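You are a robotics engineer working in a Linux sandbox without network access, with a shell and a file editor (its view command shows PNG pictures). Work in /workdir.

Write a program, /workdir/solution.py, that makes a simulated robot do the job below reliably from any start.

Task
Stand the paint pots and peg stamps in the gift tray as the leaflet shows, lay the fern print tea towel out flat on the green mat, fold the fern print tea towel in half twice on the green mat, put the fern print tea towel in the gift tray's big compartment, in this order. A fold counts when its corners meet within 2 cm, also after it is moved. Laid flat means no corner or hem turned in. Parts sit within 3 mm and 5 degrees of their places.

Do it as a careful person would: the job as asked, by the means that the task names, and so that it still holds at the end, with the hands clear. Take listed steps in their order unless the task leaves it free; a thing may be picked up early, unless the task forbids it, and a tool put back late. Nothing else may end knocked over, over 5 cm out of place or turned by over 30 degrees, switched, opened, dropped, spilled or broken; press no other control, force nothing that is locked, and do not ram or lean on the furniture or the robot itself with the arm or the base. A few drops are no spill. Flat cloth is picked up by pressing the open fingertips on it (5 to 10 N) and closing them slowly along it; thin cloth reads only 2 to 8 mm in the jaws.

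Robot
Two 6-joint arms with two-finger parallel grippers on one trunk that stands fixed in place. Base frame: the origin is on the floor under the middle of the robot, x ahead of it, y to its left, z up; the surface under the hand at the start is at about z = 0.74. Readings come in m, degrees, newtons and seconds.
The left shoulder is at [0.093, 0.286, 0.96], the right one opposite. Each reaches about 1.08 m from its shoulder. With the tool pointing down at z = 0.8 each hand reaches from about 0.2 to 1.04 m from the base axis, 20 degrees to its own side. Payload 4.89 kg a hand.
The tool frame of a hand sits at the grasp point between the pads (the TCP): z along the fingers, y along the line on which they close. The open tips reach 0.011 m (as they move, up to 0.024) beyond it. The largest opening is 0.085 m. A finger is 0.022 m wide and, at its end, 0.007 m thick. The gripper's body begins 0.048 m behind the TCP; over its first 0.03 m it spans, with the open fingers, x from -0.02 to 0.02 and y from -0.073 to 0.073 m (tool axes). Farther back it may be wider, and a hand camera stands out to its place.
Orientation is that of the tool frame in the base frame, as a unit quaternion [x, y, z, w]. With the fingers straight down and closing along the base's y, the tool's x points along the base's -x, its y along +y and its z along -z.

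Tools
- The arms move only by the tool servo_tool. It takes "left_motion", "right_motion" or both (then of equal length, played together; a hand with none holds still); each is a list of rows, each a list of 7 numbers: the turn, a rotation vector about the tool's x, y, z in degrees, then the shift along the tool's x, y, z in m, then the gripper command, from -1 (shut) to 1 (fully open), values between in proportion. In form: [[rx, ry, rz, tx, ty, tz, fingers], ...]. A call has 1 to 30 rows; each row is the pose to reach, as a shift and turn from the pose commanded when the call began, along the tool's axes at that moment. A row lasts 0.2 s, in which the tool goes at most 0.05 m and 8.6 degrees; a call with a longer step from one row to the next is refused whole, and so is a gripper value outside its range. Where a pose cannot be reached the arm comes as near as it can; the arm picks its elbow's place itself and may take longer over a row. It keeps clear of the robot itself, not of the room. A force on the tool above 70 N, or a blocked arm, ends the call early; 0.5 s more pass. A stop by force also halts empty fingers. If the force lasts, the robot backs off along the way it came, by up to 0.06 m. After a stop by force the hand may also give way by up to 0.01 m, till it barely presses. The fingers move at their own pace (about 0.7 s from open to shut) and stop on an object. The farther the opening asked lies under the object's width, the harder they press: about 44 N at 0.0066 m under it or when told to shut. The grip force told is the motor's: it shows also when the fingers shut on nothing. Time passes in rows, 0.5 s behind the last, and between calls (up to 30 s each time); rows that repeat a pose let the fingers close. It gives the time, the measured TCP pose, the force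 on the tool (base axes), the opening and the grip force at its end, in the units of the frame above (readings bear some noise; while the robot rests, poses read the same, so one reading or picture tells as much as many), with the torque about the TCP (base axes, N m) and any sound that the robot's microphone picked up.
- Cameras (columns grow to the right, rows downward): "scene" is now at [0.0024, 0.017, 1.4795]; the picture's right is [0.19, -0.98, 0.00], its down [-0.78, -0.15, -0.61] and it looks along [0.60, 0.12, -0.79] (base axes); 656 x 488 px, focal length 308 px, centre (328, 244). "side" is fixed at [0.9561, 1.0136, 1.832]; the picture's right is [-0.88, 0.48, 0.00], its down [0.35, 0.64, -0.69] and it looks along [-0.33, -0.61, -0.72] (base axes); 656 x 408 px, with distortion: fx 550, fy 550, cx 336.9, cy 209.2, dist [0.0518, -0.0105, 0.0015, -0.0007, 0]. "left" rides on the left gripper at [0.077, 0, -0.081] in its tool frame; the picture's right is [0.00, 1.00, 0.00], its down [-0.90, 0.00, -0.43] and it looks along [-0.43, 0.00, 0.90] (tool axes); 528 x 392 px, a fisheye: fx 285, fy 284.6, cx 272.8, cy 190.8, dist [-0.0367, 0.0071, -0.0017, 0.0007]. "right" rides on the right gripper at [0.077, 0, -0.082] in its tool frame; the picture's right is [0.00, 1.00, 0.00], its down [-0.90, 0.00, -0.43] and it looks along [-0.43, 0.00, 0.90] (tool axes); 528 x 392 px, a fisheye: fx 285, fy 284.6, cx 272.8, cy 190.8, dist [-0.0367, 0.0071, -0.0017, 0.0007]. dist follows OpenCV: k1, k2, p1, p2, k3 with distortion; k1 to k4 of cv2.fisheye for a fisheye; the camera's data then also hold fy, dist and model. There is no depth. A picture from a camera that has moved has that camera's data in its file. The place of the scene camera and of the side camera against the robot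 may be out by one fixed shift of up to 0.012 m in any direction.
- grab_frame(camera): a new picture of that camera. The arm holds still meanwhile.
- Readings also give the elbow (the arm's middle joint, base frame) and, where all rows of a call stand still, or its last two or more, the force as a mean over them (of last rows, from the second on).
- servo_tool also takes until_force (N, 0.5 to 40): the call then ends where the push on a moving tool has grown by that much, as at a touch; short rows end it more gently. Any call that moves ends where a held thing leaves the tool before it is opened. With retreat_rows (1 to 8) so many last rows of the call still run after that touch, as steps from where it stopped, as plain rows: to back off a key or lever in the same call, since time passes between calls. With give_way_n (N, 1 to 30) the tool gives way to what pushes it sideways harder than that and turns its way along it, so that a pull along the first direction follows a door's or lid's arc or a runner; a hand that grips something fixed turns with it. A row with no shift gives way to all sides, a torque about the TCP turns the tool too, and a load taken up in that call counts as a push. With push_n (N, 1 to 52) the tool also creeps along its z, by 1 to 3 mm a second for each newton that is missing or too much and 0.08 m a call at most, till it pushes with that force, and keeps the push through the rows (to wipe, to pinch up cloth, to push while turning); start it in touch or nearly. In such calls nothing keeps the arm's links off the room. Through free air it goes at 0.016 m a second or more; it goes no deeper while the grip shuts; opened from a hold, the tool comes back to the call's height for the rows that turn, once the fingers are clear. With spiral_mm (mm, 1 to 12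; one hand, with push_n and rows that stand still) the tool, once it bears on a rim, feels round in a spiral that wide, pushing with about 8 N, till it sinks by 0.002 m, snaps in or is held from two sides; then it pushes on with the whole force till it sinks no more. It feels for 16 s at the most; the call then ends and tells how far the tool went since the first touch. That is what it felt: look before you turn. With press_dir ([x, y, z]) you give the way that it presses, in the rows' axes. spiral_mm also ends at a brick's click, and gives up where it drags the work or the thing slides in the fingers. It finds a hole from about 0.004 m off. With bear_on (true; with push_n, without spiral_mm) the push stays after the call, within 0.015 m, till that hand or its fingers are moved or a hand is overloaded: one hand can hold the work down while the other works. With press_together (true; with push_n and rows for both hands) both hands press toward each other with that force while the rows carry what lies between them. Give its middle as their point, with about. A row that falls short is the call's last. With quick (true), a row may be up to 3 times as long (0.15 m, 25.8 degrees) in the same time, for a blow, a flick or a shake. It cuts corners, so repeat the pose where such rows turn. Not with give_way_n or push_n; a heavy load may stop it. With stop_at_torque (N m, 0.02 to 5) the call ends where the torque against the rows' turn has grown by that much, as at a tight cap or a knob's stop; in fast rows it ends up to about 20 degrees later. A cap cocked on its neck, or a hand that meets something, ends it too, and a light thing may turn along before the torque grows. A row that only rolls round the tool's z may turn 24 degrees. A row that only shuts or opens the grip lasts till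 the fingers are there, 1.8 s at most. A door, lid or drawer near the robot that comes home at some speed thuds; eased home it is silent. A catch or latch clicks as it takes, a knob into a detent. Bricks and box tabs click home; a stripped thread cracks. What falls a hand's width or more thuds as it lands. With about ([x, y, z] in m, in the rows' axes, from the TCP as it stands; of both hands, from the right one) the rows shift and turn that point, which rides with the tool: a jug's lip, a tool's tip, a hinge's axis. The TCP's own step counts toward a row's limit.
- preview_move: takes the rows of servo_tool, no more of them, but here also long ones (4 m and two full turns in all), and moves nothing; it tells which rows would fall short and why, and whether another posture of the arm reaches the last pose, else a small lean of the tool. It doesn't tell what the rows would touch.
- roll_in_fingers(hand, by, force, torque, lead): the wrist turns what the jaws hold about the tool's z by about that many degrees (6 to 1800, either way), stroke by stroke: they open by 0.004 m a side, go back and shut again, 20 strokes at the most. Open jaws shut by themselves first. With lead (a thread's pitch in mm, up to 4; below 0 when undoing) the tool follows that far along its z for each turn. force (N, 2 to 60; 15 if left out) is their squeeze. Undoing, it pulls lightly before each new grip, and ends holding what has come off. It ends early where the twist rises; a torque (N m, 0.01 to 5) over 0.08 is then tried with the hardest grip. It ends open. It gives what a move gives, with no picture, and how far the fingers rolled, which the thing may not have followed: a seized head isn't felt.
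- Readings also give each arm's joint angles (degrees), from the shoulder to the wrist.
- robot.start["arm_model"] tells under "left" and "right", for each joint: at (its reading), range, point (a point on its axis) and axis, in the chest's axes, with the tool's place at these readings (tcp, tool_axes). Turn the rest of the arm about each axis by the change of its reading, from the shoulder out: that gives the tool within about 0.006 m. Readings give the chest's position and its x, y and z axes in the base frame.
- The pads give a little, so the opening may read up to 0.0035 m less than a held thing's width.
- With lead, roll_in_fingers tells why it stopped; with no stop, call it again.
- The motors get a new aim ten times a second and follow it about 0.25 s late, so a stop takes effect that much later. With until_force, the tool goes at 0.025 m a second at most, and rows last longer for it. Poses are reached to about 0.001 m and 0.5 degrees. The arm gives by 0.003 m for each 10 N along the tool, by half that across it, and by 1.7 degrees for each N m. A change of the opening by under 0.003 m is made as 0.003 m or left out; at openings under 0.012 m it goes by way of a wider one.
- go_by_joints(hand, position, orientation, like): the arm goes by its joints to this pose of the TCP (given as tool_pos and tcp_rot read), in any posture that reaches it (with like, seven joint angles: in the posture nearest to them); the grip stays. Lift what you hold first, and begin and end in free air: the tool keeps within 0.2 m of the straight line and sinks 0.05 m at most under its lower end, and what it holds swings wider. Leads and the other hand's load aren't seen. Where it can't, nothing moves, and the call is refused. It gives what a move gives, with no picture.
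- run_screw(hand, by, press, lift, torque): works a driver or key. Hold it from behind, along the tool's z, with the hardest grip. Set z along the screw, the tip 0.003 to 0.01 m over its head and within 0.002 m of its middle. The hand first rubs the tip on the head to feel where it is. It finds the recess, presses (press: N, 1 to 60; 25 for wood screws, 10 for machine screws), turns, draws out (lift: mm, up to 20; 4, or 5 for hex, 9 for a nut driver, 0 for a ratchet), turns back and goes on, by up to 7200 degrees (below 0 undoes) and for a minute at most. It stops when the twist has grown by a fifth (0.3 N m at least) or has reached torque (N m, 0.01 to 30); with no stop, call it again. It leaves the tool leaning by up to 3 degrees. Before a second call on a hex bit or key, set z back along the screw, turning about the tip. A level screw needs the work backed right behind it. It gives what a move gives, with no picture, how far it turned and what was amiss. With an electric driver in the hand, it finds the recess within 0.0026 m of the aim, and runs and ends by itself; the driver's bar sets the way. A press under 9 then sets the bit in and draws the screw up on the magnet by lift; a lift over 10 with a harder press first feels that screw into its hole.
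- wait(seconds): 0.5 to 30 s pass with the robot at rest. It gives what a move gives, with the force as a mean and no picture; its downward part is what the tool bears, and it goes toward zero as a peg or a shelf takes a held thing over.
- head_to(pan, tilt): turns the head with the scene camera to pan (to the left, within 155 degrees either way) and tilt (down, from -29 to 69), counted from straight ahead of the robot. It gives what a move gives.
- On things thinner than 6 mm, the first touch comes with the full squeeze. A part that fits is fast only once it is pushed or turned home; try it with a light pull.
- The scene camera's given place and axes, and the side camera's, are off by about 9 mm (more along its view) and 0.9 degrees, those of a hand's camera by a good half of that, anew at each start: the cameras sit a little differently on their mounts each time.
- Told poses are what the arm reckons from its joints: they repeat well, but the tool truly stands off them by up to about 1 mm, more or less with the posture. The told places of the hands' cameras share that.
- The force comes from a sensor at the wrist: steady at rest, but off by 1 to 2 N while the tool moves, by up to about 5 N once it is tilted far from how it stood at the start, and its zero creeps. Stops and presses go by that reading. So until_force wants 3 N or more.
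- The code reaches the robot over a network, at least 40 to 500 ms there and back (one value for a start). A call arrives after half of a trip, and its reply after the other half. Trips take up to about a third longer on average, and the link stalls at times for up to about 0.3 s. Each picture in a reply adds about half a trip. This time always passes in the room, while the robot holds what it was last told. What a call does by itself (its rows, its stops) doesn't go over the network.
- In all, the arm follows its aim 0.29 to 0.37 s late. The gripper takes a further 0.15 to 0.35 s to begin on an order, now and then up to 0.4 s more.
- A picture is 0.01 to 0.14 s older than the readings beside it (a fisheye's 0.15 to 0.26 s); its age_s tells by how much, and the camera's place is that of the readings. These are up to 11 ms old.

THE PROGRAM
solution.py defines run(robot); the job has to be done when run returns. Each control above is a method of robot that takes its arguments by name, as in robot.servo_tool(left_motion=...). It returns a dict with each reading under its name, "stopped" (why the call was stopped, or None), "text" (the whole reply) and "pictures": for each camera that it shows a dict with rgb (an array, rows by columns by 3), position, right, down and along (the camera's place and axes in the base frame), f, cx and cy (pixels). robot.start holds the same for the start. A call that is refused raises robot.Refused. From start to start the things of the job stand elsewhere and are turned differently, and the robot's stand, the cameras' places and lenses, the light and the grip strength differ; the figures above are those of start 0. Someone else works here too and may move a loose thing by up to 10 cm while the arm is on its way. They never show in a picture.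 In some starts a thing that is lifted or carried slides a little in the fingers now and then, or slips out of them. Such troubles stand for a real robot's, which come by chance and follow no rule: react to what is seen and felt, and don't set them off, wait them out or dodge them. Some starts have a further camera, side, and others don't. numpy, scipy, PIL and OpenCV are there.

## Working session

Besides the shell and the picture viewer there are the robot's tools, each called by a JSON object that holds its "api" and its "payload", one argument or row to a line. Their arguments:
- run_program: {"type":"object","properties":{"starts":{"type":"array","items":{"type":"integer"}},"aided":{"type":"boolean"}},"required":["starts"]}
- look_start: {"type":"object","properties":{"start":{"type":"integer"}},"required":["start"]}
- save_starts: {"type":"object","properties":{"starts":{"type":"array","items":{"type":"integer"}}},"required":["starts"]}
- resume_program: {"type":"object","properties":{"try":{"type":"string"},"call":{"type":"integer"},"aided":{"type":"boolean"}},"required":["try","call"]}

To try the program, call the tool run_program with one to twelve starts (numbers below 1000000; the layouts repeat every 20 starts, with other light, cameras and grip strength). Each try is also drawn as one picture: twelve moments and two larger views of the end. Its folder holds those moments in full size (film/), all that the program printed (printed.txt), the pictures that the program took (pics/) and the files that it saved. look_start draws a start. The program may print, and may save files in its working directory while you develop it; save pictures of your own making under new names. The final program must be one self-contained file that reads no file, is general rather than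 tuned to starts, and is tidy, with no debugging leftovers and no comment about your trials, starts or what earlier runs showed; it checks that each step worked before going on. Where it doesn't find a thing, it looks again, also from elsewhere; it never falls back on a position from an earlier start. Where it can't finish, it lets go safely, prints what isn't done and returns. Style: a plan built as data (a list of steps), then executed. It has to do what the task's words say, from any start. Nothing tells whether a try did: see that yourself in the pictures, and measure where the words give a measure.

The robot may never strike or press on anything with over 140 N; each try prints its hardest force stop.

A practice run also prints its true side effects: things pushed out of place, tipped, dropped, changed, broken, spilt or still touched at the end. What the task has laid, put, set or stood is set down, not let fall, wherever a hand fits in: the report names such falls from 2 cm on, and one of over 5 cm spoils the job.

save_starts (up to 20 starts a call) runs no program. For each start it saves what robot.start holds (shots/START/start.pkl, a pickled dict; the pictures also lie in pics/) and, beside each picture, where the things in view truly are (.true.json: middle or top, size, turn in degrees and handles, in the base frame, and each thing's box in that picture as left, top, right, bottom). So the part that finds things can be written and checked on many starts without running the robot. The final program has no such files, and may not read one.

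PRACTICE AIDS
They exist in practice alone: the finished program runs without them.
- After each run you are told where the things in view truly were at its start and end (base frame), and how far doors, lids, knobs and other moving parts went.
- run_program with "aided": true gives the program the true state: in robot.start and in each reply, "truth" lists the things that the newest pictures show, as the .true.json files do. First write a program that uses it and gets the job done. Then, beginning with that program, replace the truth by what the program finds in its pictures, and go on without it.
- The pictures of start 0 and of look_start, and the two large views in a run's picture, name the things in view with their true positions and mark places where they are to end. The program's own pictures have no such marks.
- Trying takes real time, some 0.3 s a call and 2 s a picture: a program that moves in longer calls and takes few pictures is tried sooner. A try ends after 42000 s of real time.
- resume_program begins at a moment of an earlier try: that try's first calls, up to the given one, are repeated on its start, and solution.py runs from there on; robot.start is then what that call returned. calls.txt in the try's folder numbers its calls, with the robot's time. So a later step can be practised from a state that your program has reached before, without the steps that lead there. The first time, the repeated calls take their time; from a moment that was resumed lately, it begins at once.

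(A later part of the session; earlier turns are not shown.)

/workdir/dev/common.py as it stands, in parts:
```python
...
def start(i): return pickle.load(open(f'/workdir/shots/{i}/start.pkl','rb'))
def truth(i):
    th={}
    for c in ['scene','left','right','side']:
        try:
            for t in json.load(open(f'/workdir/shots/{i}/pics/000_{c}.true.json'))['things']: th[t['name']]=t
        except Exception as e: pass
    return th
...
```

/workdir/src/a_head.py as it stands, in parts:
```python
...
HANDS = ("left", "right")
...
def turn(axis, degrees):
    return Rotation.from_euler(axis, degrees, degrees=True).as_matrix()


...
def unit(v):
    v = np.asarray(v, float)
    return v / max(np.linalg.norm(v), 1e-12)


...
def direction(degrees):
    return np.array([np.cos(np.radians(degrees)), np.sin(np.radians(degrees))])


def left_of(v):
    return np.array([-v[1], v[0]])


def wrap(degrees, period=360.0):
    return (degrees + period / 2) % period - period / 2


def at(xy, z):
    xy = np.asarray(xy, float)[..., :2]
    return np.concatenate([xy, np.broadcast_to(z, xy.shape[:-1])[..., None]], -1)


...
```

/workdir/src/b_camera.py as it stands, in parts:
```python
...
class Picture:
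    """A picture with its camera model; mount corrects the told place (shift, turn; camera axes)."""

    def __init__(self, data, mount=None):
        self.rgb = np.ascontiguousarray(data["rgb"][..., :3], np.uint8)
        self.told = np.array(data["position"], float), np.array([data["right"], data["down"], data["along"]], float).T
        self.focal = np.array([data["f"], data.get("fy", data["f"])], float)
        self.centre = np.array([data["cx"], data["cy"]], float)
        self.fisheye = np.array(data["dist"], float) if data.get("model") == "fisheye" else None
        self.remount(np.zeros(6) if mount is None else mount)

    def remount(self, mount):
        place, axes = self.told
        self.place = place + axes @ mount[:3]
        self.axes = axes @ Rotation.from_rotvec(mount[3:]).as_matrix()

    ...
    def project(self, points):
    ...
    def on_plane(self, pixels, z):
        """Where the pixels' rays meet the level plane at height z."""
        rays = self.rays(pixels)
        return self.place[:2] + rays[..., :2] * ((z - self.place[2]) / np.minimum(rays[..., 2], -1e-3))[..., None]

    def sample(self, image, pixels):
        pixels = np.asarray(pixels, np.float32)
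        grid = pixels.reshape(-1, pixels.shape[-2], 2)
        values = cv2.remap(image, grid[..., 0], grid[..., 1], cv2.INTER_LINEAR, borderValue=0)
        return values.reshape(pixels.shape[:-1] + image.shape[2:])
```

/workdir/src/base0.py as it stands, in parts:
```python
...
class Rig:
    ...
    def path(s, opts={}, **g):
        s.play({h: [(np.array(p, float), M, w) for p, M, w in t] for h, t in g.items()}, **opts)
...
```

```bash
cd /workdir; cat dev/common.py dev/mont.py; cat exp/survey.py; ls runs/012_start1
```

```text
import pickle, json, numpy as np
def start(i): return pickle.load(open(f'/workdir/shots/{i}/start.pkl','rb'))
def truth(i):
    th={}
    for c in ['scene','left','right','side']:
        try:
            for t in json.load(open(f'/workdir/shots/{i}/pics/000_{c}.true.json'))['things']: th[t['name']]=t
        except Exception as e: pass
    return th
import cv2
def project(cam, P):
    P=np.asarray(P,float); d=P-np.asarray(cam['position'])
    x=d@np.asarray(cam['right']); y=d@np.asarray(cam['down']); z=d@np.asarray(cam['along'])
    fx=cam['f']; fy=cam.get('fy',fx); m=cam.get('model')
    if m=='fisheye':
        r=np.hypot(x,y); th=np.arctan2(r,z); k=cam['dist']; t2=th*th
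        td=th*(1+t2*(k[0]+t2*(k[1]+t2*(k[2]+t2*k[3])))); s=td/np.maximum(r,1e-12)
        a,b=x*s,y*s
    else:
        a,b=x/z,y/z
        if m=='radial':
            k1,k2,p1,p2,k3=cam['dist']; r2=a*a+b*b; g=1+r2*(k1+r2*(k2+r2*k3))
            a,b=a*g+2*p1*a*b+p2*(r2+2*a*a), b*g+p1*(r2+2*b*b)+2*p2*a*b
    return np.stack([fx*a+cam['cx'],fy*b+cam['cy']],-1)
def loadpic(f):
    from PIL import Image
    c=json.load(open(f.replace('.png','.json'))); c={k:(np.array(v) if isinstance(v,list) else v) for k,v in c.items()}; c['rgb']=np.array(Image.open(f).convert('RGB')); return c
def plane_view(cam,o,u,v,w,h):
    jj,ii=np.meshgrid(np.arange(w),np.arange(h))
    P=np.asarray(o)+jj[...,None]*np.asarray(u)+ii[...,None]*np.asarray(v)
    px=project(cam,P).astype(np.float32)
    return cv2.remap(cam['rgb'],px[...,0],px[...,1],cv2.INTER_CUBIC)
import sys
from PIL import Image, ImageDraw
out=sys.argv[1]; cols=int(sys.argv[2]); sc=float(sys.argv[3]); fs=sys.argv[4:]
ims=[Image.open(f).convert('RGB') for f in fs]
ims=[i.resize((int(i.width*sc),int(i.height*sc)),Image.LANCZOS) for i in ims]
w=max(i.width for i in ims); h=max(i.height for i in ims)
W=Image.new('RGB',(w*cols,h*((len(ims)+cols-1)//cols)))
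for j,im in enumerate(ims):
    ImageDraw.Draw(im).text((3,3),fs[j].split('/')[-1],fill=(255,255,0))
    W.paste(im,(w*(j%cols),h*(j//cols)))
W.save(out)
import json, time
def run(robot):
    t0 = time.time()
    r = Rig(robot)
    T = {}
    log = []
    def pic(c, tag):
        rep = robot.grab_frame(camera=c)
        tr = rep.get('truth') or []
        for t in (tr['things'] if isinstance(tr, dict) else tr): T[t['name']] = t
        d = rep['pictures'][c]
        name = f'{tag}_{c}'
        cv2.imwrite(name + '.png', d['rgb'][..., ::-1])
        j = {k: (v.tolist() if hasattr(v, 'tolist') else v) for k, v in d.items() if k != 'rgb'}
        if c in HANDS: j['tcp'] = r.pose(c)[0].tolist(); j['tcp_axes'] = r.pose(c)[1].tolist(); j['width'] = r.width(c)
        json.dump(j, open(name + '.json', 'w'))
    def mv(**g):
        s = r.move(rest=1, **g)
        for h in g: print(h, 'err mm', np.round((r.pose(h)[0] - g[h][0]) * 1000, 1), 'deg', np.round(Rotation.from_matrix(g[h][1].T @ r.pose(h)[1]).as_rotvec(degrees=True), 2), 'room', round(r.room(h, g[h][0], g[h][1])), r.reading[h + '_joint angles'], s)
    mv(left=([0.60, 0.40, 1.10], tool(0, -15)), right=([0.60, -0.30, 1.10], tool(0, -15)))
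    for c in ('left', 'right', 'scene'): pic(c, 'survey')
    m = np.array(T['green mat']['top'][:2])
    for k, (dx, dy, z, yaw, pitch) in enumerate([(-0.06, 0.20, 0.98, 0, -15), (-0.10, 0.22, 0.90, 80, -10), (-0.10, 0.22, 1.0, 0, 0), (-0.10, 0.22, 0.90, -80, -10), (-0.13, 0.24, 0.86, 0, -10)]):
        mv(left=(at(m + [dx, dy], z), tool(yaw, pitch)), right=(at(m + [dx, -dy], z), tool(-yaw, pitch)))
        for c in HANDS: pic(c, f'cal{k}')
    parts = {n: t for n, t in T.items() if 'pot' in n or 'stamp' in n}
    tray = T['gift tray']; big = np.array(T["gift tray's big compartment"]['top'][:2]); c = np.array(tray['centre'][:2])
    holes = c + unit(c - big) * 0.10
    mid = np.mean([t['centre'][:2] for t in parts.values()], 0)
    mv(left=(at(c, 1.0), tool(0, -15)), right=(at(mid, 1.0), tool(0, -15)))
    for h in HANDS: pic(h, 'over')
    for k, (n, t) in enumerate(sorted(parts.items())):
        p = np.array(t['centre'][:2])
        g = dict(right=(at(p + [-0.01, 0], 0.86), tool(0, 0)))
        if k < 3: g['left'] = (at(holes + [-0.03, 0], [0.92, 0.88, 0.86][k]), tool([0, 60, -60][k], 0))
        mv(**g)
        pic('right', 'part_' + n.split()[0])
        if k < 3: pic('left', f'holes{k}')
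    goal = r.aim['left'][0] + [0.01, 0.0, 0.0]
    for k in range(4):
        r.aim['left'] = (r.pose('left')[0], r.aim['left'][1])
        mv(left=(goal, r.aim['left'][1]))
    json.dump(T, open('truth.json', 'w'))
    print('real', time.time() - t0)
cal0_left.json
cal0_left.png
cal0_right.json
cal0_right.png
cal1_left.json
cal1_left.png
cal1_right.json
cal1_right.png
cal2_left.json
cal2_left.png
cal2_right.json
cal2_right.png
cal3_left.json
cal3_left.png
cal3_right.json
cal3_right.png
cal4_left.json
cal4_left.png
cal4_right.json
cal4_right.png
calls.txt
film
film.png
holes0_left.json
holes0_left.png
holes1_left.json
holes1_left.png
holes2_left.json
holes2_left.png
over_left.json
over_left.png
over_right.json
over_right.png
part_black_right.json
part_black_right.png
part_blue_right.json
part_blue_right.png
part_green_right.json
part_green_right.png
part_pink_right.json
part_pink_right.png
part_red_right.json
part_red_right.png
part_teal_right.json
part_teal_right.png
part_yellow_right.json
part_yellow_right.png
pics
printed.txt
solution.py
survey_left.json
survey_left.png
survey_right.json
survey_right.png
survey_scene.json
survey_scene.png
truth.json
```

```bash
cd /workdir; d=runs/012_start1; python dev/mont.py dev/m.png 3 1 $d/survey_left.png $d/survey_right.png $d/cal0_left.png $d/cal0_right.png $d/cal1_left.png $d/cal2_left.png $d/cal3_left.png $d/cal4_left.png $d/over_left.png $d/over_right.png $d/holes0_left.png $d/holes2_left.png
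```

```text
(no output)
```

View /workdir/dev/m.png

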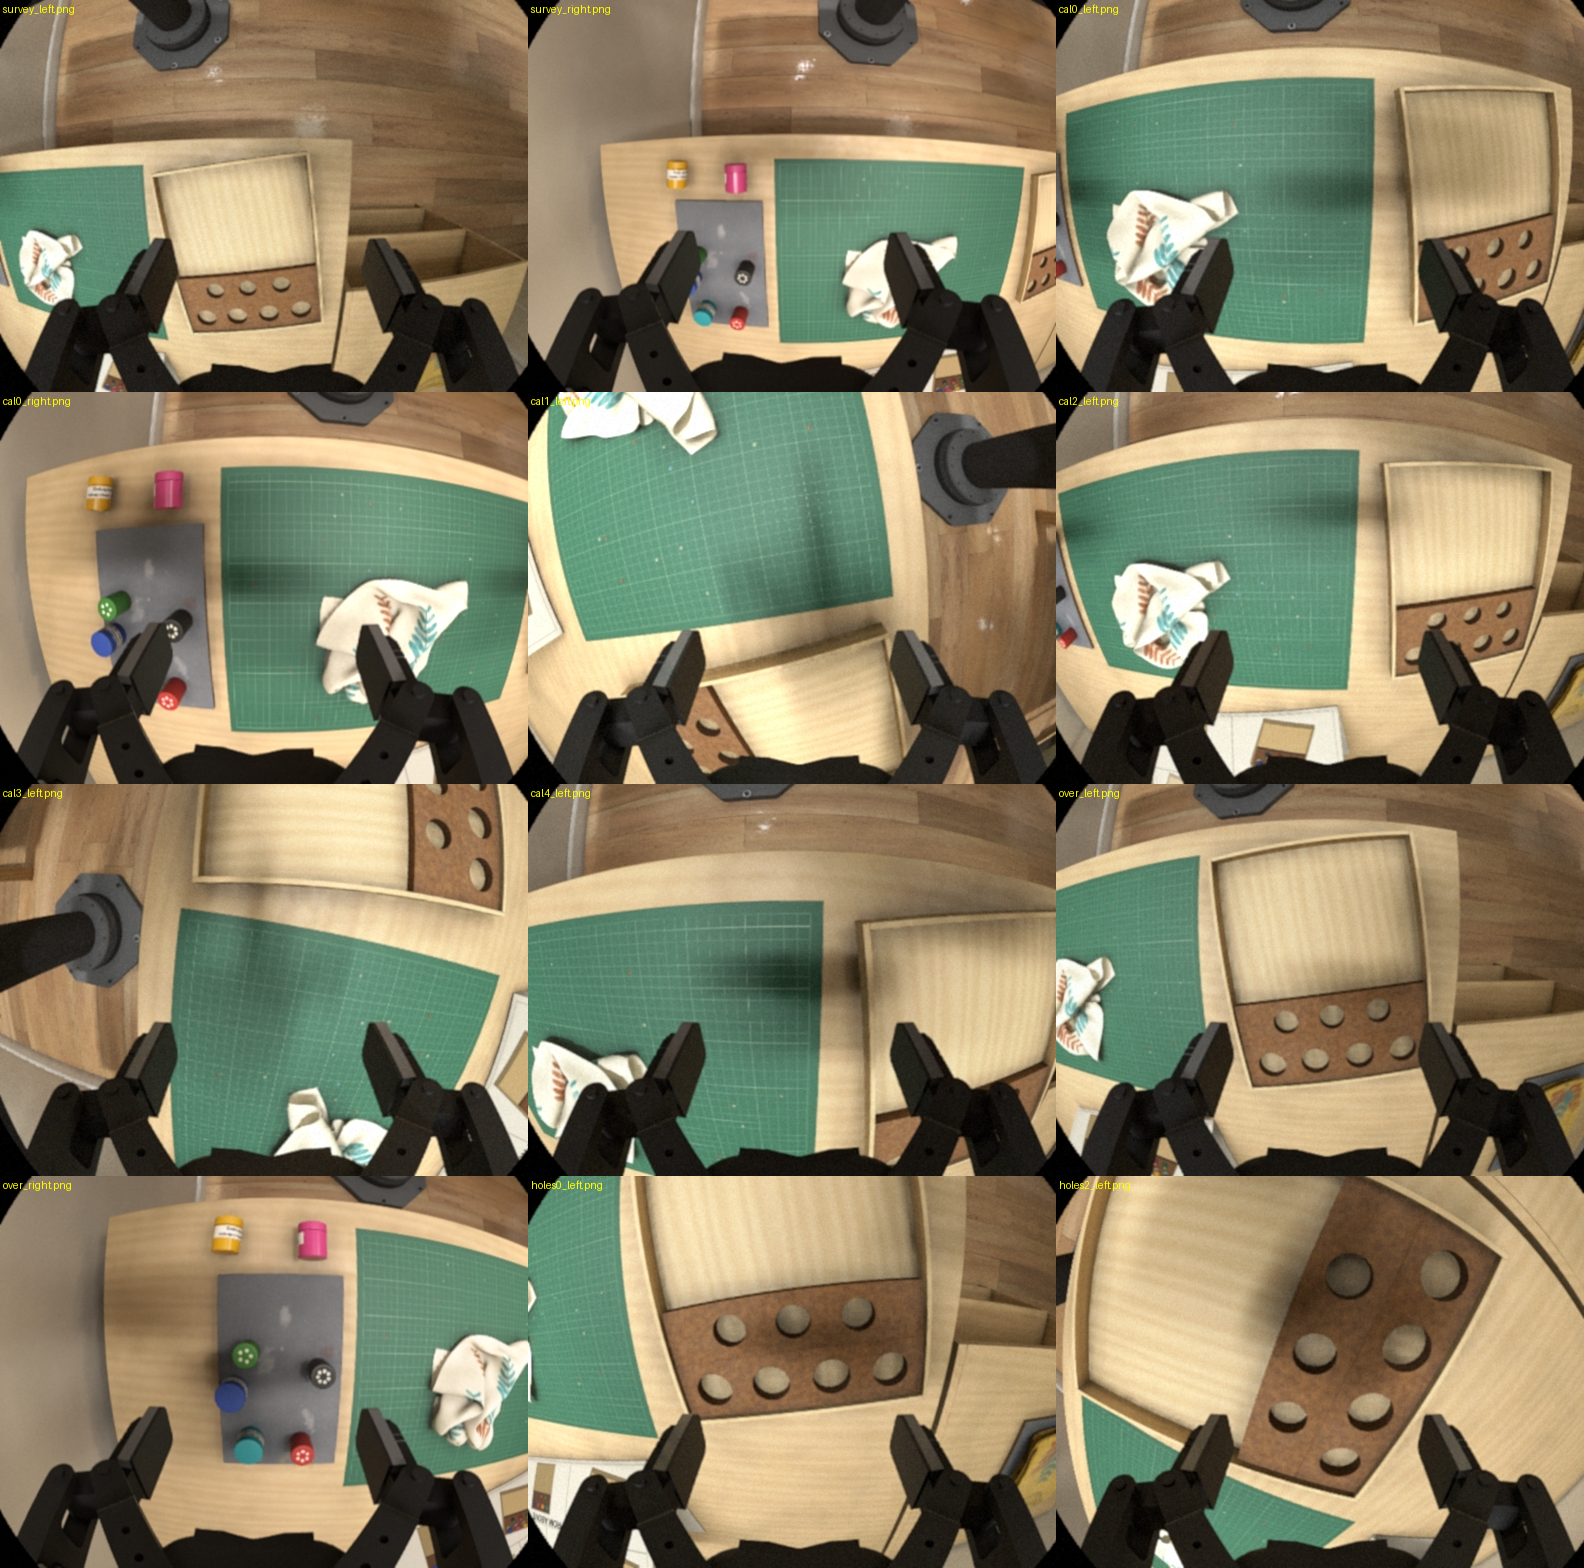

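```bash
cd /workdir; python - <<'E'
import json
T=json.load(open('runs/012_start1/truth.json'))
for n,t in T.items():
    print(n,{k:v for k,v in t.items() if k not in('name','box')})
E
d=runs/012_start; python dev/mont.py dev/m.png 4 0.8 ${d}1/part_{pink,yellow,black,blue}_right.png ${d}8/part_{pink,yellow,green,teal}_right.png ${d}13/part_{pink,yellow,red,blue}_right.png ${d}17/part_{pink,yellow,black,teal}_right.png
```

```text
gift tray {'centre': [0.741, 0.354, 0.754], 'size': [0.26, 0.32, 0.028], 'yaw': -82.0, 'tilt': 0, 'foot_top_z': [0.74, 0.768]}
teal fabric paint pot {'centre': [0.872, -0.479, 0.771], 'size': [0.036, 0.036, 0.045], 'yaw': -79.0, 'tilt': 0, 'foot_top_z': [0.749, 0.794]}
yellow fabric paint pot {'centre': [0.606, -0.507, 0.758], 'size': [0.036, 0.036, 0.045], 'yaw': 84.0, 'tilt': 90, 'foot_top_z': [0.733, 0.783]}
pink fabric paint pot {'centre': [0.614, -0.401, 0.758], 'size': [0.036, 0.036, 0.045], 'yaw': -90.0, 'tilt': 90, 'foot_top_z': [0.734, 0.782]}
blue fabric paint pot {'centre': [0.802, -0.499, 0.771], 'size': [0.036, 0.036, 0.045], 'yaw': 179.0, 'tilt': 0, 'foot_top_z': [0.749, 0.794]}
green peg stamp {'centre': [0.753, -0.48, 0.771], 'size': [0.03, 0.03, 0.044], 'yaw': 90.0, 'tilt': 0, 'foot_top_z': [0.749, 0.793]}
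red peg stamp {'centre': [0.877, -0.412, 0.771], 'size': [0.03, 0.03, 0.044], 'yaw': -120.0, 'tilt': 0, 'foot_top_z': [0.749, 0.793]}
black peg stamp {'centre': [0.776, -0.392, 0.771], 'size': [0.03, 0.03, 0.044], 'yaw': -137.0, 'tilt': 0, 'foot_top_z': [0.749, 0.793]}
fern print tea towel {'centre': [0.816, -0.126, 0.76], 'corners': [[0.724, -0.156, 0.756], [0.862, -0.209, 0.763], [0.923, -0.08, 0.748], [0.753, 0.009, 0.741]], 'top_z': 0.808, 'own_corners': [[0.923, -0.08, 0.748], [0.858, -0.169, 0.741], [0.746, -0.212, 0.741], [0.753, 0.009, 0.741]], 'lies_open': 0.24}
green mat {'top': [0.775, -0.08, 0.74], 'size': [0.52, 0.38], 'yaw': -90.0}
gift tray's big compartment {'top': [0.682, 0.346, 0.745], 'size': [0.25, 0.19], 'yaw': -82.0}
small parts board {'centre': [0.785, -0.44, 0.744], 'size': [0.16, 0.26, 0.009], 'yaw': -90.0, 'tilt': 0, 'foot_top_z': [0.74, 0.749]}
```

View /workdir/dev/m.png

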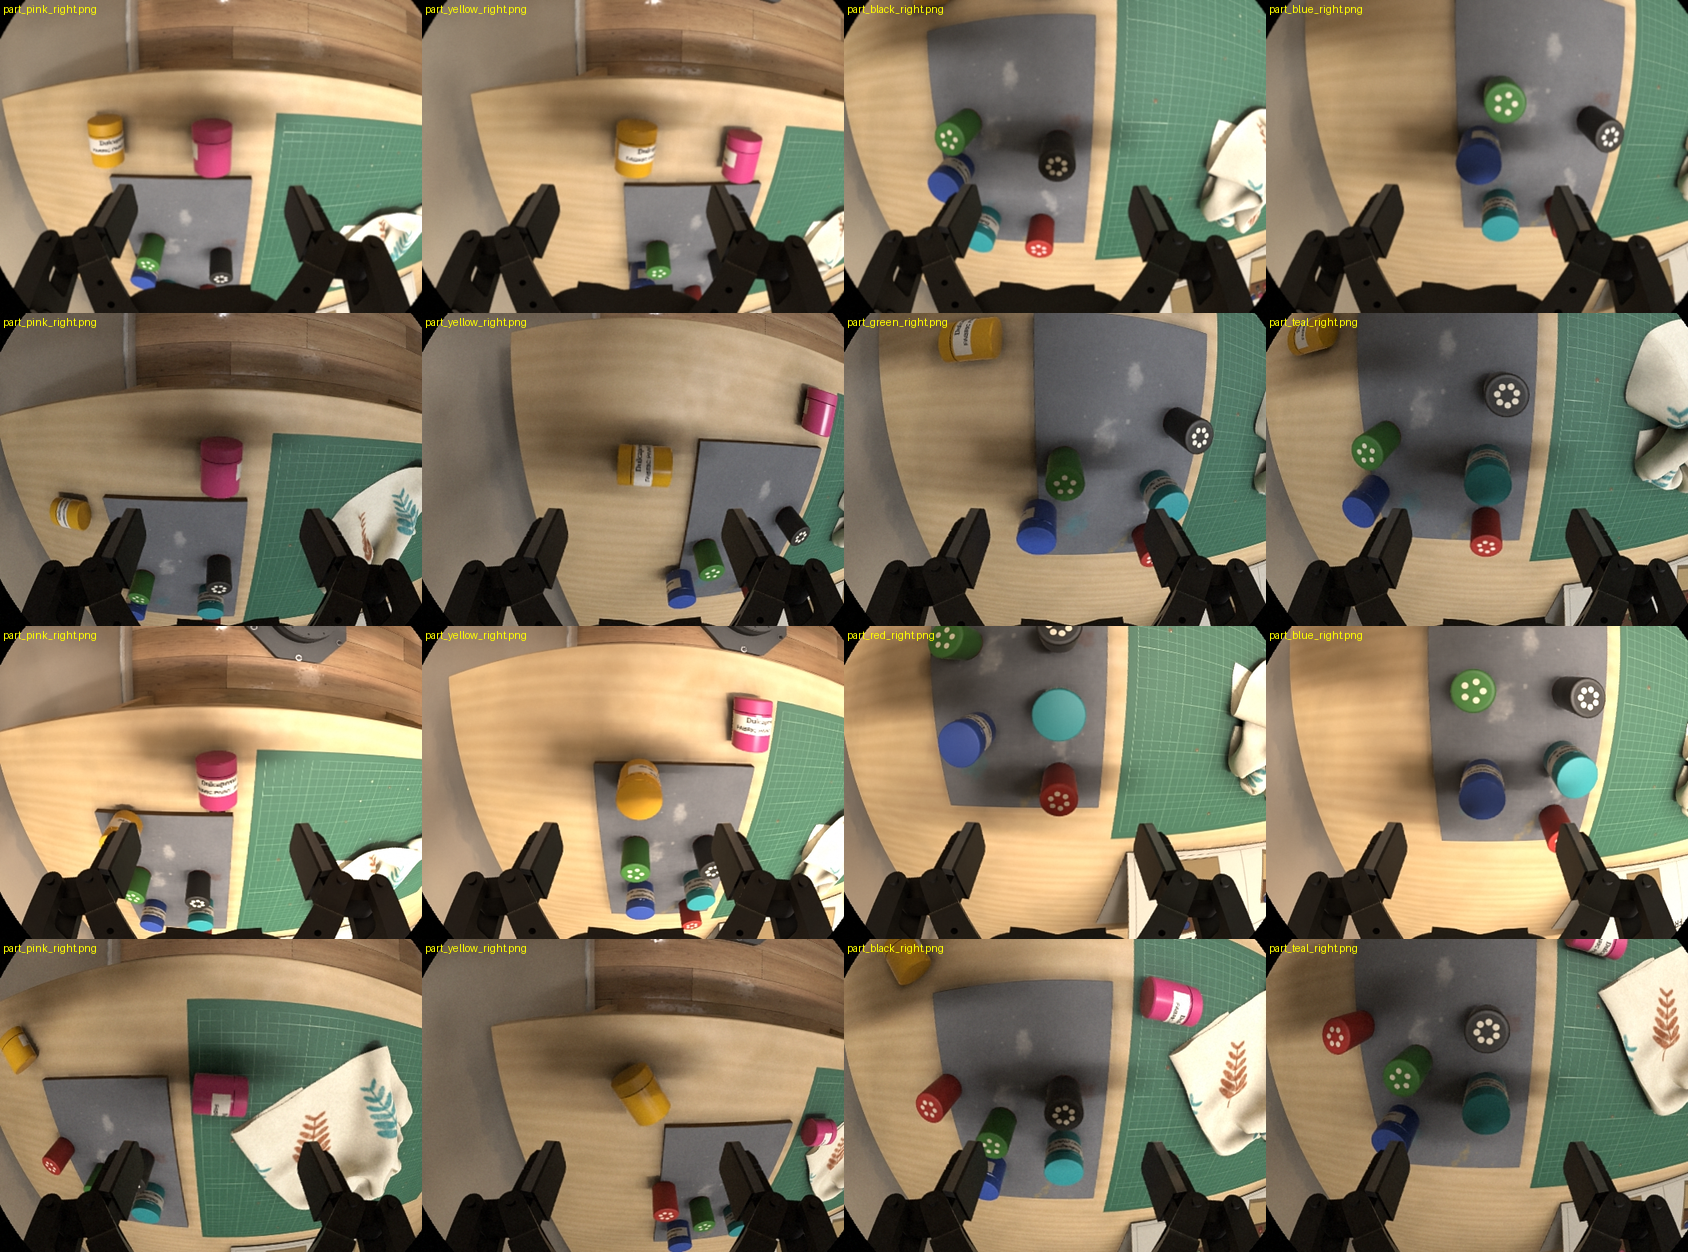

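```bash
cd /workdir; cat > dev/lib.py <<'E'
import sys, json, glob, pickle, time
sys.path.insert(0,'/workdir/dev')
from PIL import Image
def load_src(names, g):
    for n in names: exec(compile(open(f'/workdir/src/{n}.py').read(), n, 'exec'), g)
import numpy as np
def raw(f):
    c=json.load(open(f.replace('.png','.json'))); c['rgb']=np.array(Image.open(f).convert('RGB')); return c
E
python - <<'E'
import sys; sys.path.insert(0,'/workdir/dev')
from lib import *
load_src(['a_head','b_camera'],globals())
np.set_printoptions(precision=1,suppress=True,linewidth=200)
for s in (1,8,13):
    T=json.load(open(f'runs/012_start{s}/truth.json')); m=np.array(T['green mat']['top'])
    p=Picture(raw(f'runs/012_start{s}/cal4_left.png'))
    print(p.rgb.shape,p.focal,p.centre,p.fisheye)
    for name,q,n in (('left edge',m+[-0.1,0.26,0],[0,1,0]),('front',m+[-0.19,0.15,0],[-1,0,0])):
        a=p.project(q); d=unit(p.project(q+0.01*np.array(n))-a)
        px=a+np.arange(-9,10)[:,None]*d
        print(s,name); print(p.sample(p.rgb,px).T)
E
```

```text
(392, 528, 3) [285.  284.6] [272.8 190.8] [-0.  0. -0.  0.]
1 left edge
[[ 58  58  60  76 103 136 161 168 167 166 165 166 168 166 165 167 164 161 164]
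 [ 86  84  83  90 106 127 143 147 145 144 142 143 145 143 144 145 141 138 140]
 [ 70  67  66  71  82  98 109 110 109 108 107 108 110 108 107 108 107 105 105]]
1 front
[[ 92  91  90  92  92  89  89  90  95 119 168 204 219 222 225 227 229 230 226]
 [130 130 129 131 131 131 131 129 129 139 169 188 196 198 201 201 204 206 201]
 [109 109 107 109 110 109 108 104 102 111 137 152 155 156 157 159 162 163 161]]
(392, 528, 3) [285.  284.6] [272.8 190.8] [-0.  0. -0.  0.]
8 left edge
[[ 83 123 159 172 173 171 172 172 174 174 175 178 177 177 176 176 177 178 180]
 [ 94 120 146 151 151 150 150 151 152 152 153 156 155 154 153 152 153 155 156]
 [ 77  97 118 122 119 118 118 119 120 120 121 124 123 122 121 122 123 123 125]]
8 front
[[125 178 218 225 224 225 227 229 229 229 229 230 231 231 231 230 230 231 231]
 [142 176 202 202 200 201 202 204 205 205 205 205 206 207 207 207 207 208 207]
 [122 150 172 170 168 168 171 172 173 174 174 175 176 176 176 176 176 177 176]]
(392, 528, 3) [285.  284.6] [272.8 190.8] [-0.  0. -0.  0.]
13 left edge
[[ 49  49  50  53  57  52  46  44  44  43  42  44  49  59  73  86  94 109 130]
 [ 67  67  68  72  73  68  63  61  61  61  60  60  62  64  70  76  79  90 109]
 [ 54  55  56  60  60  56  52  50  47  48  48  48  47  48  51  55  56  65  79]]
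13 front
[[ 87  88  87  86  86  87  90  90  91  96 101  93  87  88  88  86  86  86  85]
 [121 121 121 120 121 121 123 124 126 133 137 129 122 123 122 121 120 120 119]
 [100 101 100  99  99 100 101 101 104 110 115 106  99 100 101 100  99 100  97]]
```

```bash
cd /workdir; python - <<'E'
import sys; sys.path.insert(0,'/workdir/dev')
from lib import *
from common import start,truth
load_src(['a_head','b_camera'],globals())
np.set_printoptions(precision=2,suppress=True,linewidth=200)
for s in range(20):
    S=start(s); T=truth(s); m=np.array(T['green mat']['top']); out=f'{s:2d} '
    for c in ('left','right','scene'):
        p=Picture(S['pictures'][c])
        f=cv2.GaussianBlur(p.rgb.astype(np.float32),(0,0),1.5)
        g=np.stack(np.meshgrid(np.linspace(-.17,.17,30),np.linspace(-.24,.24,30)),-1).reshape(-1,2)
        v=p.sample(f,p.project(at(m[:2]+g,0.74))); v=v[(v[:,1]>1.15*v[:,0])&(v[:,1]>40)]
        if len(v)>20: out+=f'| {c} G{np.median(v[:,1]):4.0f} R/G {np.median(v[:,0]/v[:,1]):.2f} B/G {np.median(v[:,2]/v[:,1]):.2f} '
        else: out+='| '+' '*32
    print(out)
E
```

```text
 0 | left G 171 R/G 0.66 B/G 0.84 | right G 124 R/G 0.66 B/G 0.81 | scene G 139 R/G 0.64 B/G 0.81 
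 1 | left G 153 R/G 0.63 B/G 0.80 | right G 147 R/G 0.67 B/G 0.79 | scene G 130 R/G 0.64 B/G 0.79 
 2 | left G 122 R/G 0.68 B/G 0.80 | right G 115 R/G 0.68 B/G 0.77 | scene G 107 R/G 0.65 B/G 0.78 
 3 | left G 113 R/G 0.65 B/G 0.77 | right G 116 R/G 0.66 B/G 0.77 | scene G 130 R/G 0.68 B/G 0.74 
 4 | left G 100 R/G 0.62 B/G 0.83 | right G 108 R/G 0.62 B/G 0.87 | scene G 106 R/G 0.62 B/G 0.83 
 5 | left G 114 R/G 0.65 B/G 0.76 | right G 110 R/G 0.69 B/G 0.77 | scene G 107 R/G 0.62 B/G 0.80 
 6 | left G 158 R/G 0.63 B/G 0.81 | right G 120 R/G 0.63 B/G 0.80 | scene G 130 R/G 0.64 B/G 0.79 
 7 | left G 120 R/G 0.69 B/G 0.78 | right G 111 R/G 0.67 B/G 0.80 | scene G 117 R/G 0.64 B/G 0.80 
 8 | left G 123 R/G 0.63 B/G 0.86 | right G 111 R/G 0.63 B/G 0.82 | scene G 108 R/G 0.64 B/G 0.79 
 9 | left G 107 R/G 0.67 B/G 0.76 | right G 113 R/G 0.67 B/G 0.76 | scene G 108 R/G 0.69 B/G 0.74 
10 | left G 109 R/G 0.66 B/G 0.79 | right G 124 R/G 0.66 B/G 0.81 | scene G 131 R/G 0.59 B/G 0.86 
11 | left G 172 R/G 0.69 B/G 0.77 | right G 129 R/G 0.66 B/G 0.87 | scene G 107 R/G 0.66 B/G 0.78 
12 | left G  95 R/G 0.68 B/G 0.75 | right G 116 R/G 0.67 B/G 0.78 | scene G 112 R/G 0.66 B/G 0.78 
13 | left G 111 R/G 0.69 B/G 0.80 | right G 144 R/G 0.72 B/G 0.78 | scene G  91 R/G 0.68 B/G 0.76 
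14 | left G 127 R/G 0.63 B/G 0.77 | right G 158 R/G 0.69 B/G 0.76 | scene G 119 R/G 0.66 B/G 0.78 
15 | left G 123 R/G 0.65 B/G 0.78 | right G 124 R/G 0.69 B/G 0.78 | scene G 105 R/G 0.66 B/G 0.78 
16 | left G 120 R/G 0.66 B/G 0.78 | right G 123 R/G 0.65 B/G 0.80 | scene G 115 R/G 0.63 B/G 0.80 
17 | left G 115 R/G 0.67 B/G 0.79 | right G 115 R/G 0.65 B/G 0.79 | scene G 104 R/G 0.65 B/G 0.78 
18 | left G 116 R/G 0.63 B/G 0.84 | right G 114 R/G 0.59 B/G 0.86 | scene G 116 R/G 0.60 B/G 0.85 
19 | left G 131 R/G 0.74 B/G 0.76 | right G 111 R/G 0.65 B/G 0.81 | scene G 114 R/G 0.66 B/G 0.79 
```

```bash
cd /workdir; cat > src/d_mat.py <<'E'
# ---------------------------------------------------------------- the mat, and the hand cameras' true mounts

MAT_TINT = np.array([0.66, 1.0, 0.79])  # red, green and blue of the mat in white light


def smooth(picture, sigma=0.8):
    return cv2.GaussianBlur(picture.rgb.astype(np.float32), (0, 0), sigma) * picture.balance.astype(np.float32)


def is_mat(colour):
    red, green, blue = np.moveaxis(colour, -1, 0)
    return (green > 25) & (red < 0.86 * green) & (red > 0.42 * green) & (blue < 0.97 * green) & (blue > 0.62 * green)


def is_wood(colour):
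    red, green, blue = np.moveaxis(colour, -1, 0)
    return (green > 50) & (red > 1.03 * green) & (red < 1.35 * green) & (blue < 0.88 * green) & (blue > 0.55 * green)


class Chart:
    """A square grid on the table, on which pictures are seen from above."""

    def __init__(self, centre, half, cell):
        self.cell = cell
        self.origin = np.asarray(centre, float)[:2] - half
        columns, rows = np.ceil(2 * np.broadcast_to(half, 2) / cell).astype(int)
        self.points = self.point(np.stack(np.meshgrid(np.arange(columns), np.arange(rows)), -1))

    def point(self, cells):
        return self.origin + np.asarray(cells) * self.cell

    def index(self, points):
        return (np.asarray(points)[..., :2] - self.origin) / self.cell

    def view(self, picture, image, z):
        return picture.sample(image, picture.project(at(self.points, z)))

    def lookup(self, image, points):
        column, row = np.moveaxis(np.round(self.index(points)).astype(int), -1, 0)
        return image[np.clip(row, 0, image.shape[0] - 1), np.clip(column, 0, image.shape[1] - 1)]


def disc(radius):
    return cv2.getStructuringElement(cv2.MORPH_ELLIPSE, (2 * int(round(radius)) + 1,) * 2)


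def opened(mask, radius):
    return cv2.morphologyEx(mask.astype(np.uint8), cv2.MORPH_OPEN, disc(radius)) > 0


def closed(mask, radius):
    return cv2.morphologyEx(mask.astype(np.uint8), cv2.MORPH_CLOSE, disc(radius)) > 0


def largest(mask):
    labels, count = ndimage.label(mask)
    return labels == 1 + np.argmax(np.bincount(labels.ravel())[1:]) if count else mask


def find_edges(picture, image, points, outward, reach):
    """Pixels of the steepest rise of image along outward, within reach pixels of the points; also the ways."""
    pixels = picture.project(points)
    ways = picture.project(points + 0.001 * outward) - pixels
    ways /= np.maximum(np.linalg.norm(ways, axis=1, keepdims=True), 1e-9)
    steps = np.arange(-reach - 1, reach + 1.01, 0.5)
    profiles = picture.sample(image, pixels[:, None] + steps[:, None] * ways[:, None])
    slopes = profiles[:, 4:] - profiles[:, :-4]
    best, row = np.clip(slopes.argmax(1), 1, slopes.shape[1] - 2), np.arange(len(points))
    before, peak, after = slopes[row, best - 1], slopes[row, best], slopes[row, best + 1]
    shift = np.clip(0.5 * (before - after) / np.minimum(before - 2 * peak + after, -1e-6), -1, 1)
    return pixels + (steps[best + 2] + 0.5 * shift)[:, None] * ways, ways, peak


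class Mat:
    """The green mat: its middle, turn, half sizes and height."""

    def __init__(self, centre, yaw, half, z):
        self.centre, self.yaw, self.half, self.z = np.array(centre, float), float(yaw), np.array(half, float), z

    def point(self, local):
        return self.centre + np.asarray(local, float) @ turn("z", self.yaw)[:2, :2].T

    def local(self, points):
        return (np.asarray(points, float)[..., :2] - self.centre) @ turn("z", self.yaw)[:2, :2]

    def border(self):
        """Points along the four sides, with each one's outward normal in the mat's own axes."""
        normals = np.repeat([[1, 0], [-1, 0], [0, 1], [0, -1]], 50, axis=0)
        along = np.tile(np.linspace(-0.96, 0.96, 50), 4)[:, None] * np.abs(normals[:, ::-1])
        return self.point((normals + along) * self.half), normals


def sight_mat(pictures, z):
    """The mat, roughly, or None."""
    chart = Chart([0.7, 0.0], np.array([0.5, 0.7]), 0.004)
    green = np.any([is_mat(chart.view(p, smooth(p), z)) for p in pictures], axis=0)
    green = largest(opened(closed(green, 1), 3))
    if green.sum() * chart.cell ** 2 < 0.05:
        return None
    centre, size, yaw = cv2.minAreaRect(chart.points[green].astype(np.float32))
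    return Mat(centre, wrap(yaw, 90), np.roll(size, int(round(yaw / 90))) / 2, z)


def white_balance(pictures, mat):
    grid = np.stack(np.meshgrid(*[np.linspace(-0.95, 0.95, 40)] * 2), -1) * mat.half
    colours = np.concatenate([p.sample(smooth(p), p.project(at(mat.point(grid), mat.z))).reshape(-1, 3) / p.balance
                              for p in pictures])
    colours = colours[is_mat(colours)]
    return MAT_TINT / np.median(colours / colours[:, 1:2], axis=0)


def calibrate(views, mat):
    """Fits the mat and both cameras' mounts to the mat's edges in views, a list of pictures for each hand."""
    spread = np.tile([0.004] * 3 + [0.007] * 3, 2)
    state = np.r_[np.zeros(12), mat.centre, np.radians(mat.yaw), mat.half, mat.z]
    height = mat.z

    def settle(values):
        for k, hand in enumerate(HANDS):
            for picture in views[hand]:
                picture.remount(values[6 * k:6 * k + 6])
        return Mat(values[12:14], np.degrees(values[14]), values[15:17], values[17])

    def misfit(values, found):
        model = settle(values)
        gaps = [((model.local(p.on_plane(pixels, model.z)) * normals).sum(1) - np.abs(normals) @ model.half) * weights
                for p, pixels, normals, weights in found]
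        return np.concatenate(gaps + [values[:12] / spread * 0.5, [(values[17] - height) / 0.002]])

    images = {id(p): smooth(p) for hand in HANDS for p in views[hand]}
    for reach in (24, 8, 3):
        mat, found = settle(state), []
        points, normals = mat.border()
        outward = at(mat.point(normals) - mat.centre, 0.0)
        for p in views["left"] + views["right"]:
            image = images[id(p)]
            pixels, ways, rise = find_edges(p, np.ascontiguousarray(image[..., 0]), at(points, mat.z), outward, reach)
            good = (rise > 12) & is_mat(p.sample(image, pixels - 4 * ways)) & is_wood(p.sample(image, pixels + 4 * ways))
            scale = np.linalg.norm(p.project(at(points, mat.z) + 0.001 * outward) - p.project(at(points, mat.z)), axis=1)
            found.append((p, pixels[good], normals[good], 1000 * scale[good]))
        fit = least_squares(misfit, state, args=(found,), loss="soft_l1", f_scale=0.1 * reach, x_scale=0.005)
        state = fit.x
    mat = settle(state)
    return mat, {hand: state[6 * k:6 * k + 6] for k, hand in enumerate(HANDS)}, float(np.median(np.abs(fit.fun)))


E
python - <<'E'
import re
p='/workdir/src/b_camera.py'; s=open(p).read()
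s=s.replace("def __init__(self, data, mount=None):","def __init__(self, data, mount=None, balance=None):")
s=s.replace("        self.remount(np.zeros(6) if mount","        self.balance = np.ones(3) if balance is None else balance\n        self.remount(np.zeros(6) if mount")
open(p,'w').write(s)
E
cat > dev/t_cal.py <<'E'
from lib import *
load_src(['a_head','b_camera','d_mat'],globals())
np.set_printoptions(precision=1,suppress=True,linewidth=200)
out={}
for s in (1,8,11,13,17,19):
    d=f'/workdir/runs/012_start{s}/'; T=json.load(open(d+'truth.json')); m=np.array(T['green mat']['top'])
    mat=sight_mat([Picture(raw(d+f'survey_{h}.png')) for h in HANDS],0.74)
    print(s,'rough',(mat.centre-m[:2])*1000,mat.half*2000,round(mat.yaw,2))
    for ks in ([0,1,2,3,4],[0,1,3],[1,3,4]):
        views={h:[Picture(raw(d+f'{n}_{h}.png')) for n in ['survey']+[f'cal{k}' for k in ks]] for h in HANDS}
        bal={h:white_balance(views[h],mat) for h in HANDS}
        for h in HANDS:
            for p in views[h]: p.balance=bal[h]
        t=time.time(); M,mo,err=calibrate(views,mat)
        print('  ',ks,(M.centre-m[:2])*1000,M.half*2000,round(M.yaw,2),round(M.z,4),'L',mo['left']*1000,'R',mo['right']*1000,round(err,2),round(time.time()-t,1))
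        if len(ks)==5: out[s]=(mo,bal,(M.centre,M.yaw,M.half,M.z))
pickle.dump(out,open('/workdir/dev/cal.pkl','wb'))
E
python dev/t_cal.py
```

```text
1 rough [ -1. -18.] [380. 532.] 0.0
   [0, 1, 2, 3, 4] [ 0.5 -0.6] [379.5 520.3] 0.08 0.7391 L [-0.3  2.3 -3.   4.3 15.1 -3.1] R [ 5.2  4.2 -5.4 -5.8 -4.3 -5.3] 0.12 0.5
   [0, 1, 3] [ 0.5 -0.6] [379.3 520.2] 0.08 0.7375 L [-0.1  1.5 -1.   3.2 14.7 -3.1] R [ 5.   3.6 -3.6 -6.1 -4.2 -5.4] 0.11 0.3
   [1, 3, 4] [ 0.6 -0.5] [379.6 520.3] 0.09 0.7361 L [-0.4  1.2  0.1  3.5 15.  -3.7] R [ 5.3  3.1 -2.3 -6.8 -4.9 -6.1] 0.11 0.3
8 rough [ 1. -0.] [376. 516.] 0.0
   [0, 1, 2, 3, 4] [-0.2 -0.3] [379.5 520.5] 0.06 0.7409 L [  4.7  -2.  -14.3   9.4   4.2  -7.4] R [-3.6  0.7  0.6  3.7  6.3 -5.4] 0.14 0.3
   [0, 1, 3] [-0.3 -0.3] [379.5 520.5] 0.07 0.7392 L [  4.7  -2.1 -12.6  10.4   4.5  -7.6] R [-3.5  0.   2.2  3.   6.1 -5.6] 0.14 0.2
   [1, 3, 4] [-0.4 -0.2] [379.  520.4] 0.06 0.7409 L [  4.6  -2.  -13.9   9.1   4.1  -7.3] R [-3.6  0.5  0.9  3.1  6.2 -5.5] 0.12 0.2
11 rough [ 7. -8.] [392. 524.] 0.0
   [0, 1, 2, 3, 4] [-0.3 -0.1] [380.  520.7] -0.02 0.7391 L [ 1.   1.4  0.1 14.2  5.   1.3] R [ 4.9  1.2 -5.4 -9.6  8.3 -1.3] 0.14 0.4
   [0, 1, 3] [-0.3 -0.1] [379.8 520.6] -0.01 0.7402 L [ 1.4  1.5 -0.3 14.   3.9  1. ] R [ 4.8  1.6 -6.2 -9.2  8.3 -1.4] 0.11 0.2
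   [1, 3, 4] [-0.3  0. ] [380.1 520.9] -0.01 0.7391 L [ 1.   1.2 -0.  13.7  4.8  1.1] R [ 5.   1.4 -5.6 -9.   7.5 -1.6] 0.11 0.3
13 rough [-9. -0.] [388. 524.] 0.0
   [0, 1, 2, 3, 4] [-0.3  0.3] [379.4 519.3] 0.04 0.7419 L [ -3.5   5.8   9.8  -8.   -7.  -10.4] R [ 1.3 -1.3 -4.2 -2.1  5.  -3.7] 0.18 0.4
   [0, 1, 3] [-0.3  0.3] [379.6 519.3] 0.05 0.7396 L [ -3.3   5.1  11.9  -8.5  -7.5 -10.5] R [ 1.3 -1.8 -2.2 -1.8  5.  -4.1] 0.16 0.3
   [1, 3, 4] [-0.7  0.3] [378. 519.] 0.04 0.7398 L [ -3.6   5.4  12.9  -7.3  -6.3 -10.3] R [ 1.3 -1.5 -1.4 -0.4  5.2 -3.7] 0.16 0.3
17 rough [5. 8.] [380. 524.] 0.0
   [0, 1, 2, 3, 4] [ 0.5 -0.6] [379.1 518.8] -0.15 0.7401 L [ 1.7 -4.2 -0.7  1.4 -2.5  6.2] R [-0.3 -4.1  2.9 -7.2 -7.4 -2.2] 0.12 0.4
   [0, 1, 3] [ 0.6 -0.6] [379.1 518.8] -0.14 0.7407 L [ 1.8 -4.  -1.1  1.7 -2.6  5.7] R [-0.2 -4.   2.2 -7.4 -7.6 -2.5] 0.11 0.3
   [1, 3, 4] [ 0.5 -0.6] [379.1 518.8] -0.16 0.7413 L [ 1.7 -4.1 -1.7  0.8 -2.5  6.1] R [-0.4 -3.5  1.5 -6.  -7.2 -2.1] 0.11 0.2
19 rough [ 1. -0.] [380. 516.] 0.0
   [0, 1, 2, 3, 4] [-0.6  0.1] [379.5 519.8] -0.17 0.7393 L [  8.8  -1.6  -7.8 -14.7  -8.8   0.7] R [1.7 0.2 6.  1.  2.5 5.8] 0.13 0.4
   [0, 1, 3] [-0.8  0. ] [378.9 519.5] -0.18 0.737 L [  9.2  -2.4  -4.7 -15.7  -9.4   0.7] R [ 1.5 -0.2  8.6  1.6  3.2  6.2] 0.1 0.2
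   [1, 3, 4] [-0.8  0. ] [378.8 519.7] -0.18 0.7391 L [  8.8  -2.2  -6.7 -16.9  -8.9   1.1] R [1.7 0.3 6.6 1.7 3.  6.1] 0.12 0.3
```

```bash
cd /workdir; python - <<'E'
p='/workdir/src/d_mat.py'; s=open(p).read()
s=s.replace("np.radians(mat.yaw), mat.half, mat.z]\n    height = mat.z","np.radians(mat.yaw), mat.half]\n    height = mat.z")
s=s.replace("values[15:17], values[17])","values[15:17], height)")
s=s.replace("[values[:12] / spread * 0.5, [(values[17] - height) / 0.002]]","[values[:12] / spread * 0.5]")
open(p,'w').write(s)
E
python dev/t_cal.py | grep -v rough | cut -c1-150 | head -6
cat > dev/t_hole.py <<'E'
from lib import *
load_src(['a_head','b_camera','d_mat'],globals())
np.set_printoptions(precision=1,suppress=True,linewidth=200)
cal=pickle.load(open('/workdir/dev/cal.pkl','rb'))
rows=[]
for s in (1,13,17):
    d=f'/workdir/runs/012_start{s}/'; T=json.load(open(d+'truth.json')); mo,bal,_=cal[s]
    tr=T['gift tray']; c=np.array(tr['centre'][:2]); big=np.array(T["gift tray's big compartment"]['top'][:2]); v=unit(c-big)
    v=direction(tr['yaw']+90); v=v*np.sign(v@(c-big)); u=-left_of(v)
    row=[]
    for k in range(3):
        p=Picture(raw(d+f'holes{k}_left.png'),mo['left'],bal['left'])
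        a,b=np.meshgrid(np.arange(-0.14,0.14,0.0005),np.arange(0.17,0.02,-0.0005))
        P=c+a[...,None]*u+b[...,None]*v
        row.append(p.sample(p.rgb,p.project(at(P,0.759))))
    rows.append(np.hstack(row))
Image.fromarray(np.vstack(rows)).save('/workdir/dev/m.png')
E
python dev/t_hole.py
```

```text
   [0, 1, 2, 3, 4] [ 0.5 -0.6] [379.3 520.2] 0.08 0.74 L [-0.3  2.6 -3.7  4.4 14.9 -3.1] R [ 5.1  4.4 -6.1 -5.7 -4.2 -5.3] 0.13 0.4
   [0, 1, 3] [ 0.5 -0.6] [379.3 520.2] 0.08 0.74 L [-0.1  2.4 -3.4  3.9 14.6 -3. ] R [ 5.   4.5 -6.1 -5.4 -4.1 -5.4] 0.11 0.3
   [1, 3, 4] [ 0.4 -0.5] [379.2 520.2] 0.09 0.74 L [-0.3  2.4 -3.5  4.2 14.7 -3.5] R [ 5.2  4.5 -6.  -5.5 -4.6 -5.9] 0.12 0.3
   [0, 1, 2, 3, 4] [-0.1 -0.3] [379.6 520.6] 0.06 0.74 L [  4.7  -2.2 -13.5   9.4   4.3  -7.4] R [-3.5  0.4  1.4  3.6  6.2 -5.4] 0.15 0.3
   [0, 1, 3] [-0.2 -0.3] [379.5 520.5] 0.07 0.74 L [  4.7  -1.9 -13.4  10.4   4.5  -7.5] R [-3.5  0.3  1.5  3.1  6.1 -5.6] 0.14 0.2
   [1, 3, 4] [-0.4 -0.2] [379.  520.5] 0.06 0.74 L [  4.6  -2.3 -13.    9.1   4.2  -7.4] R [-3.6  0.2  1.8  2.9  6.2 -5.5] 0.12 0.2
```

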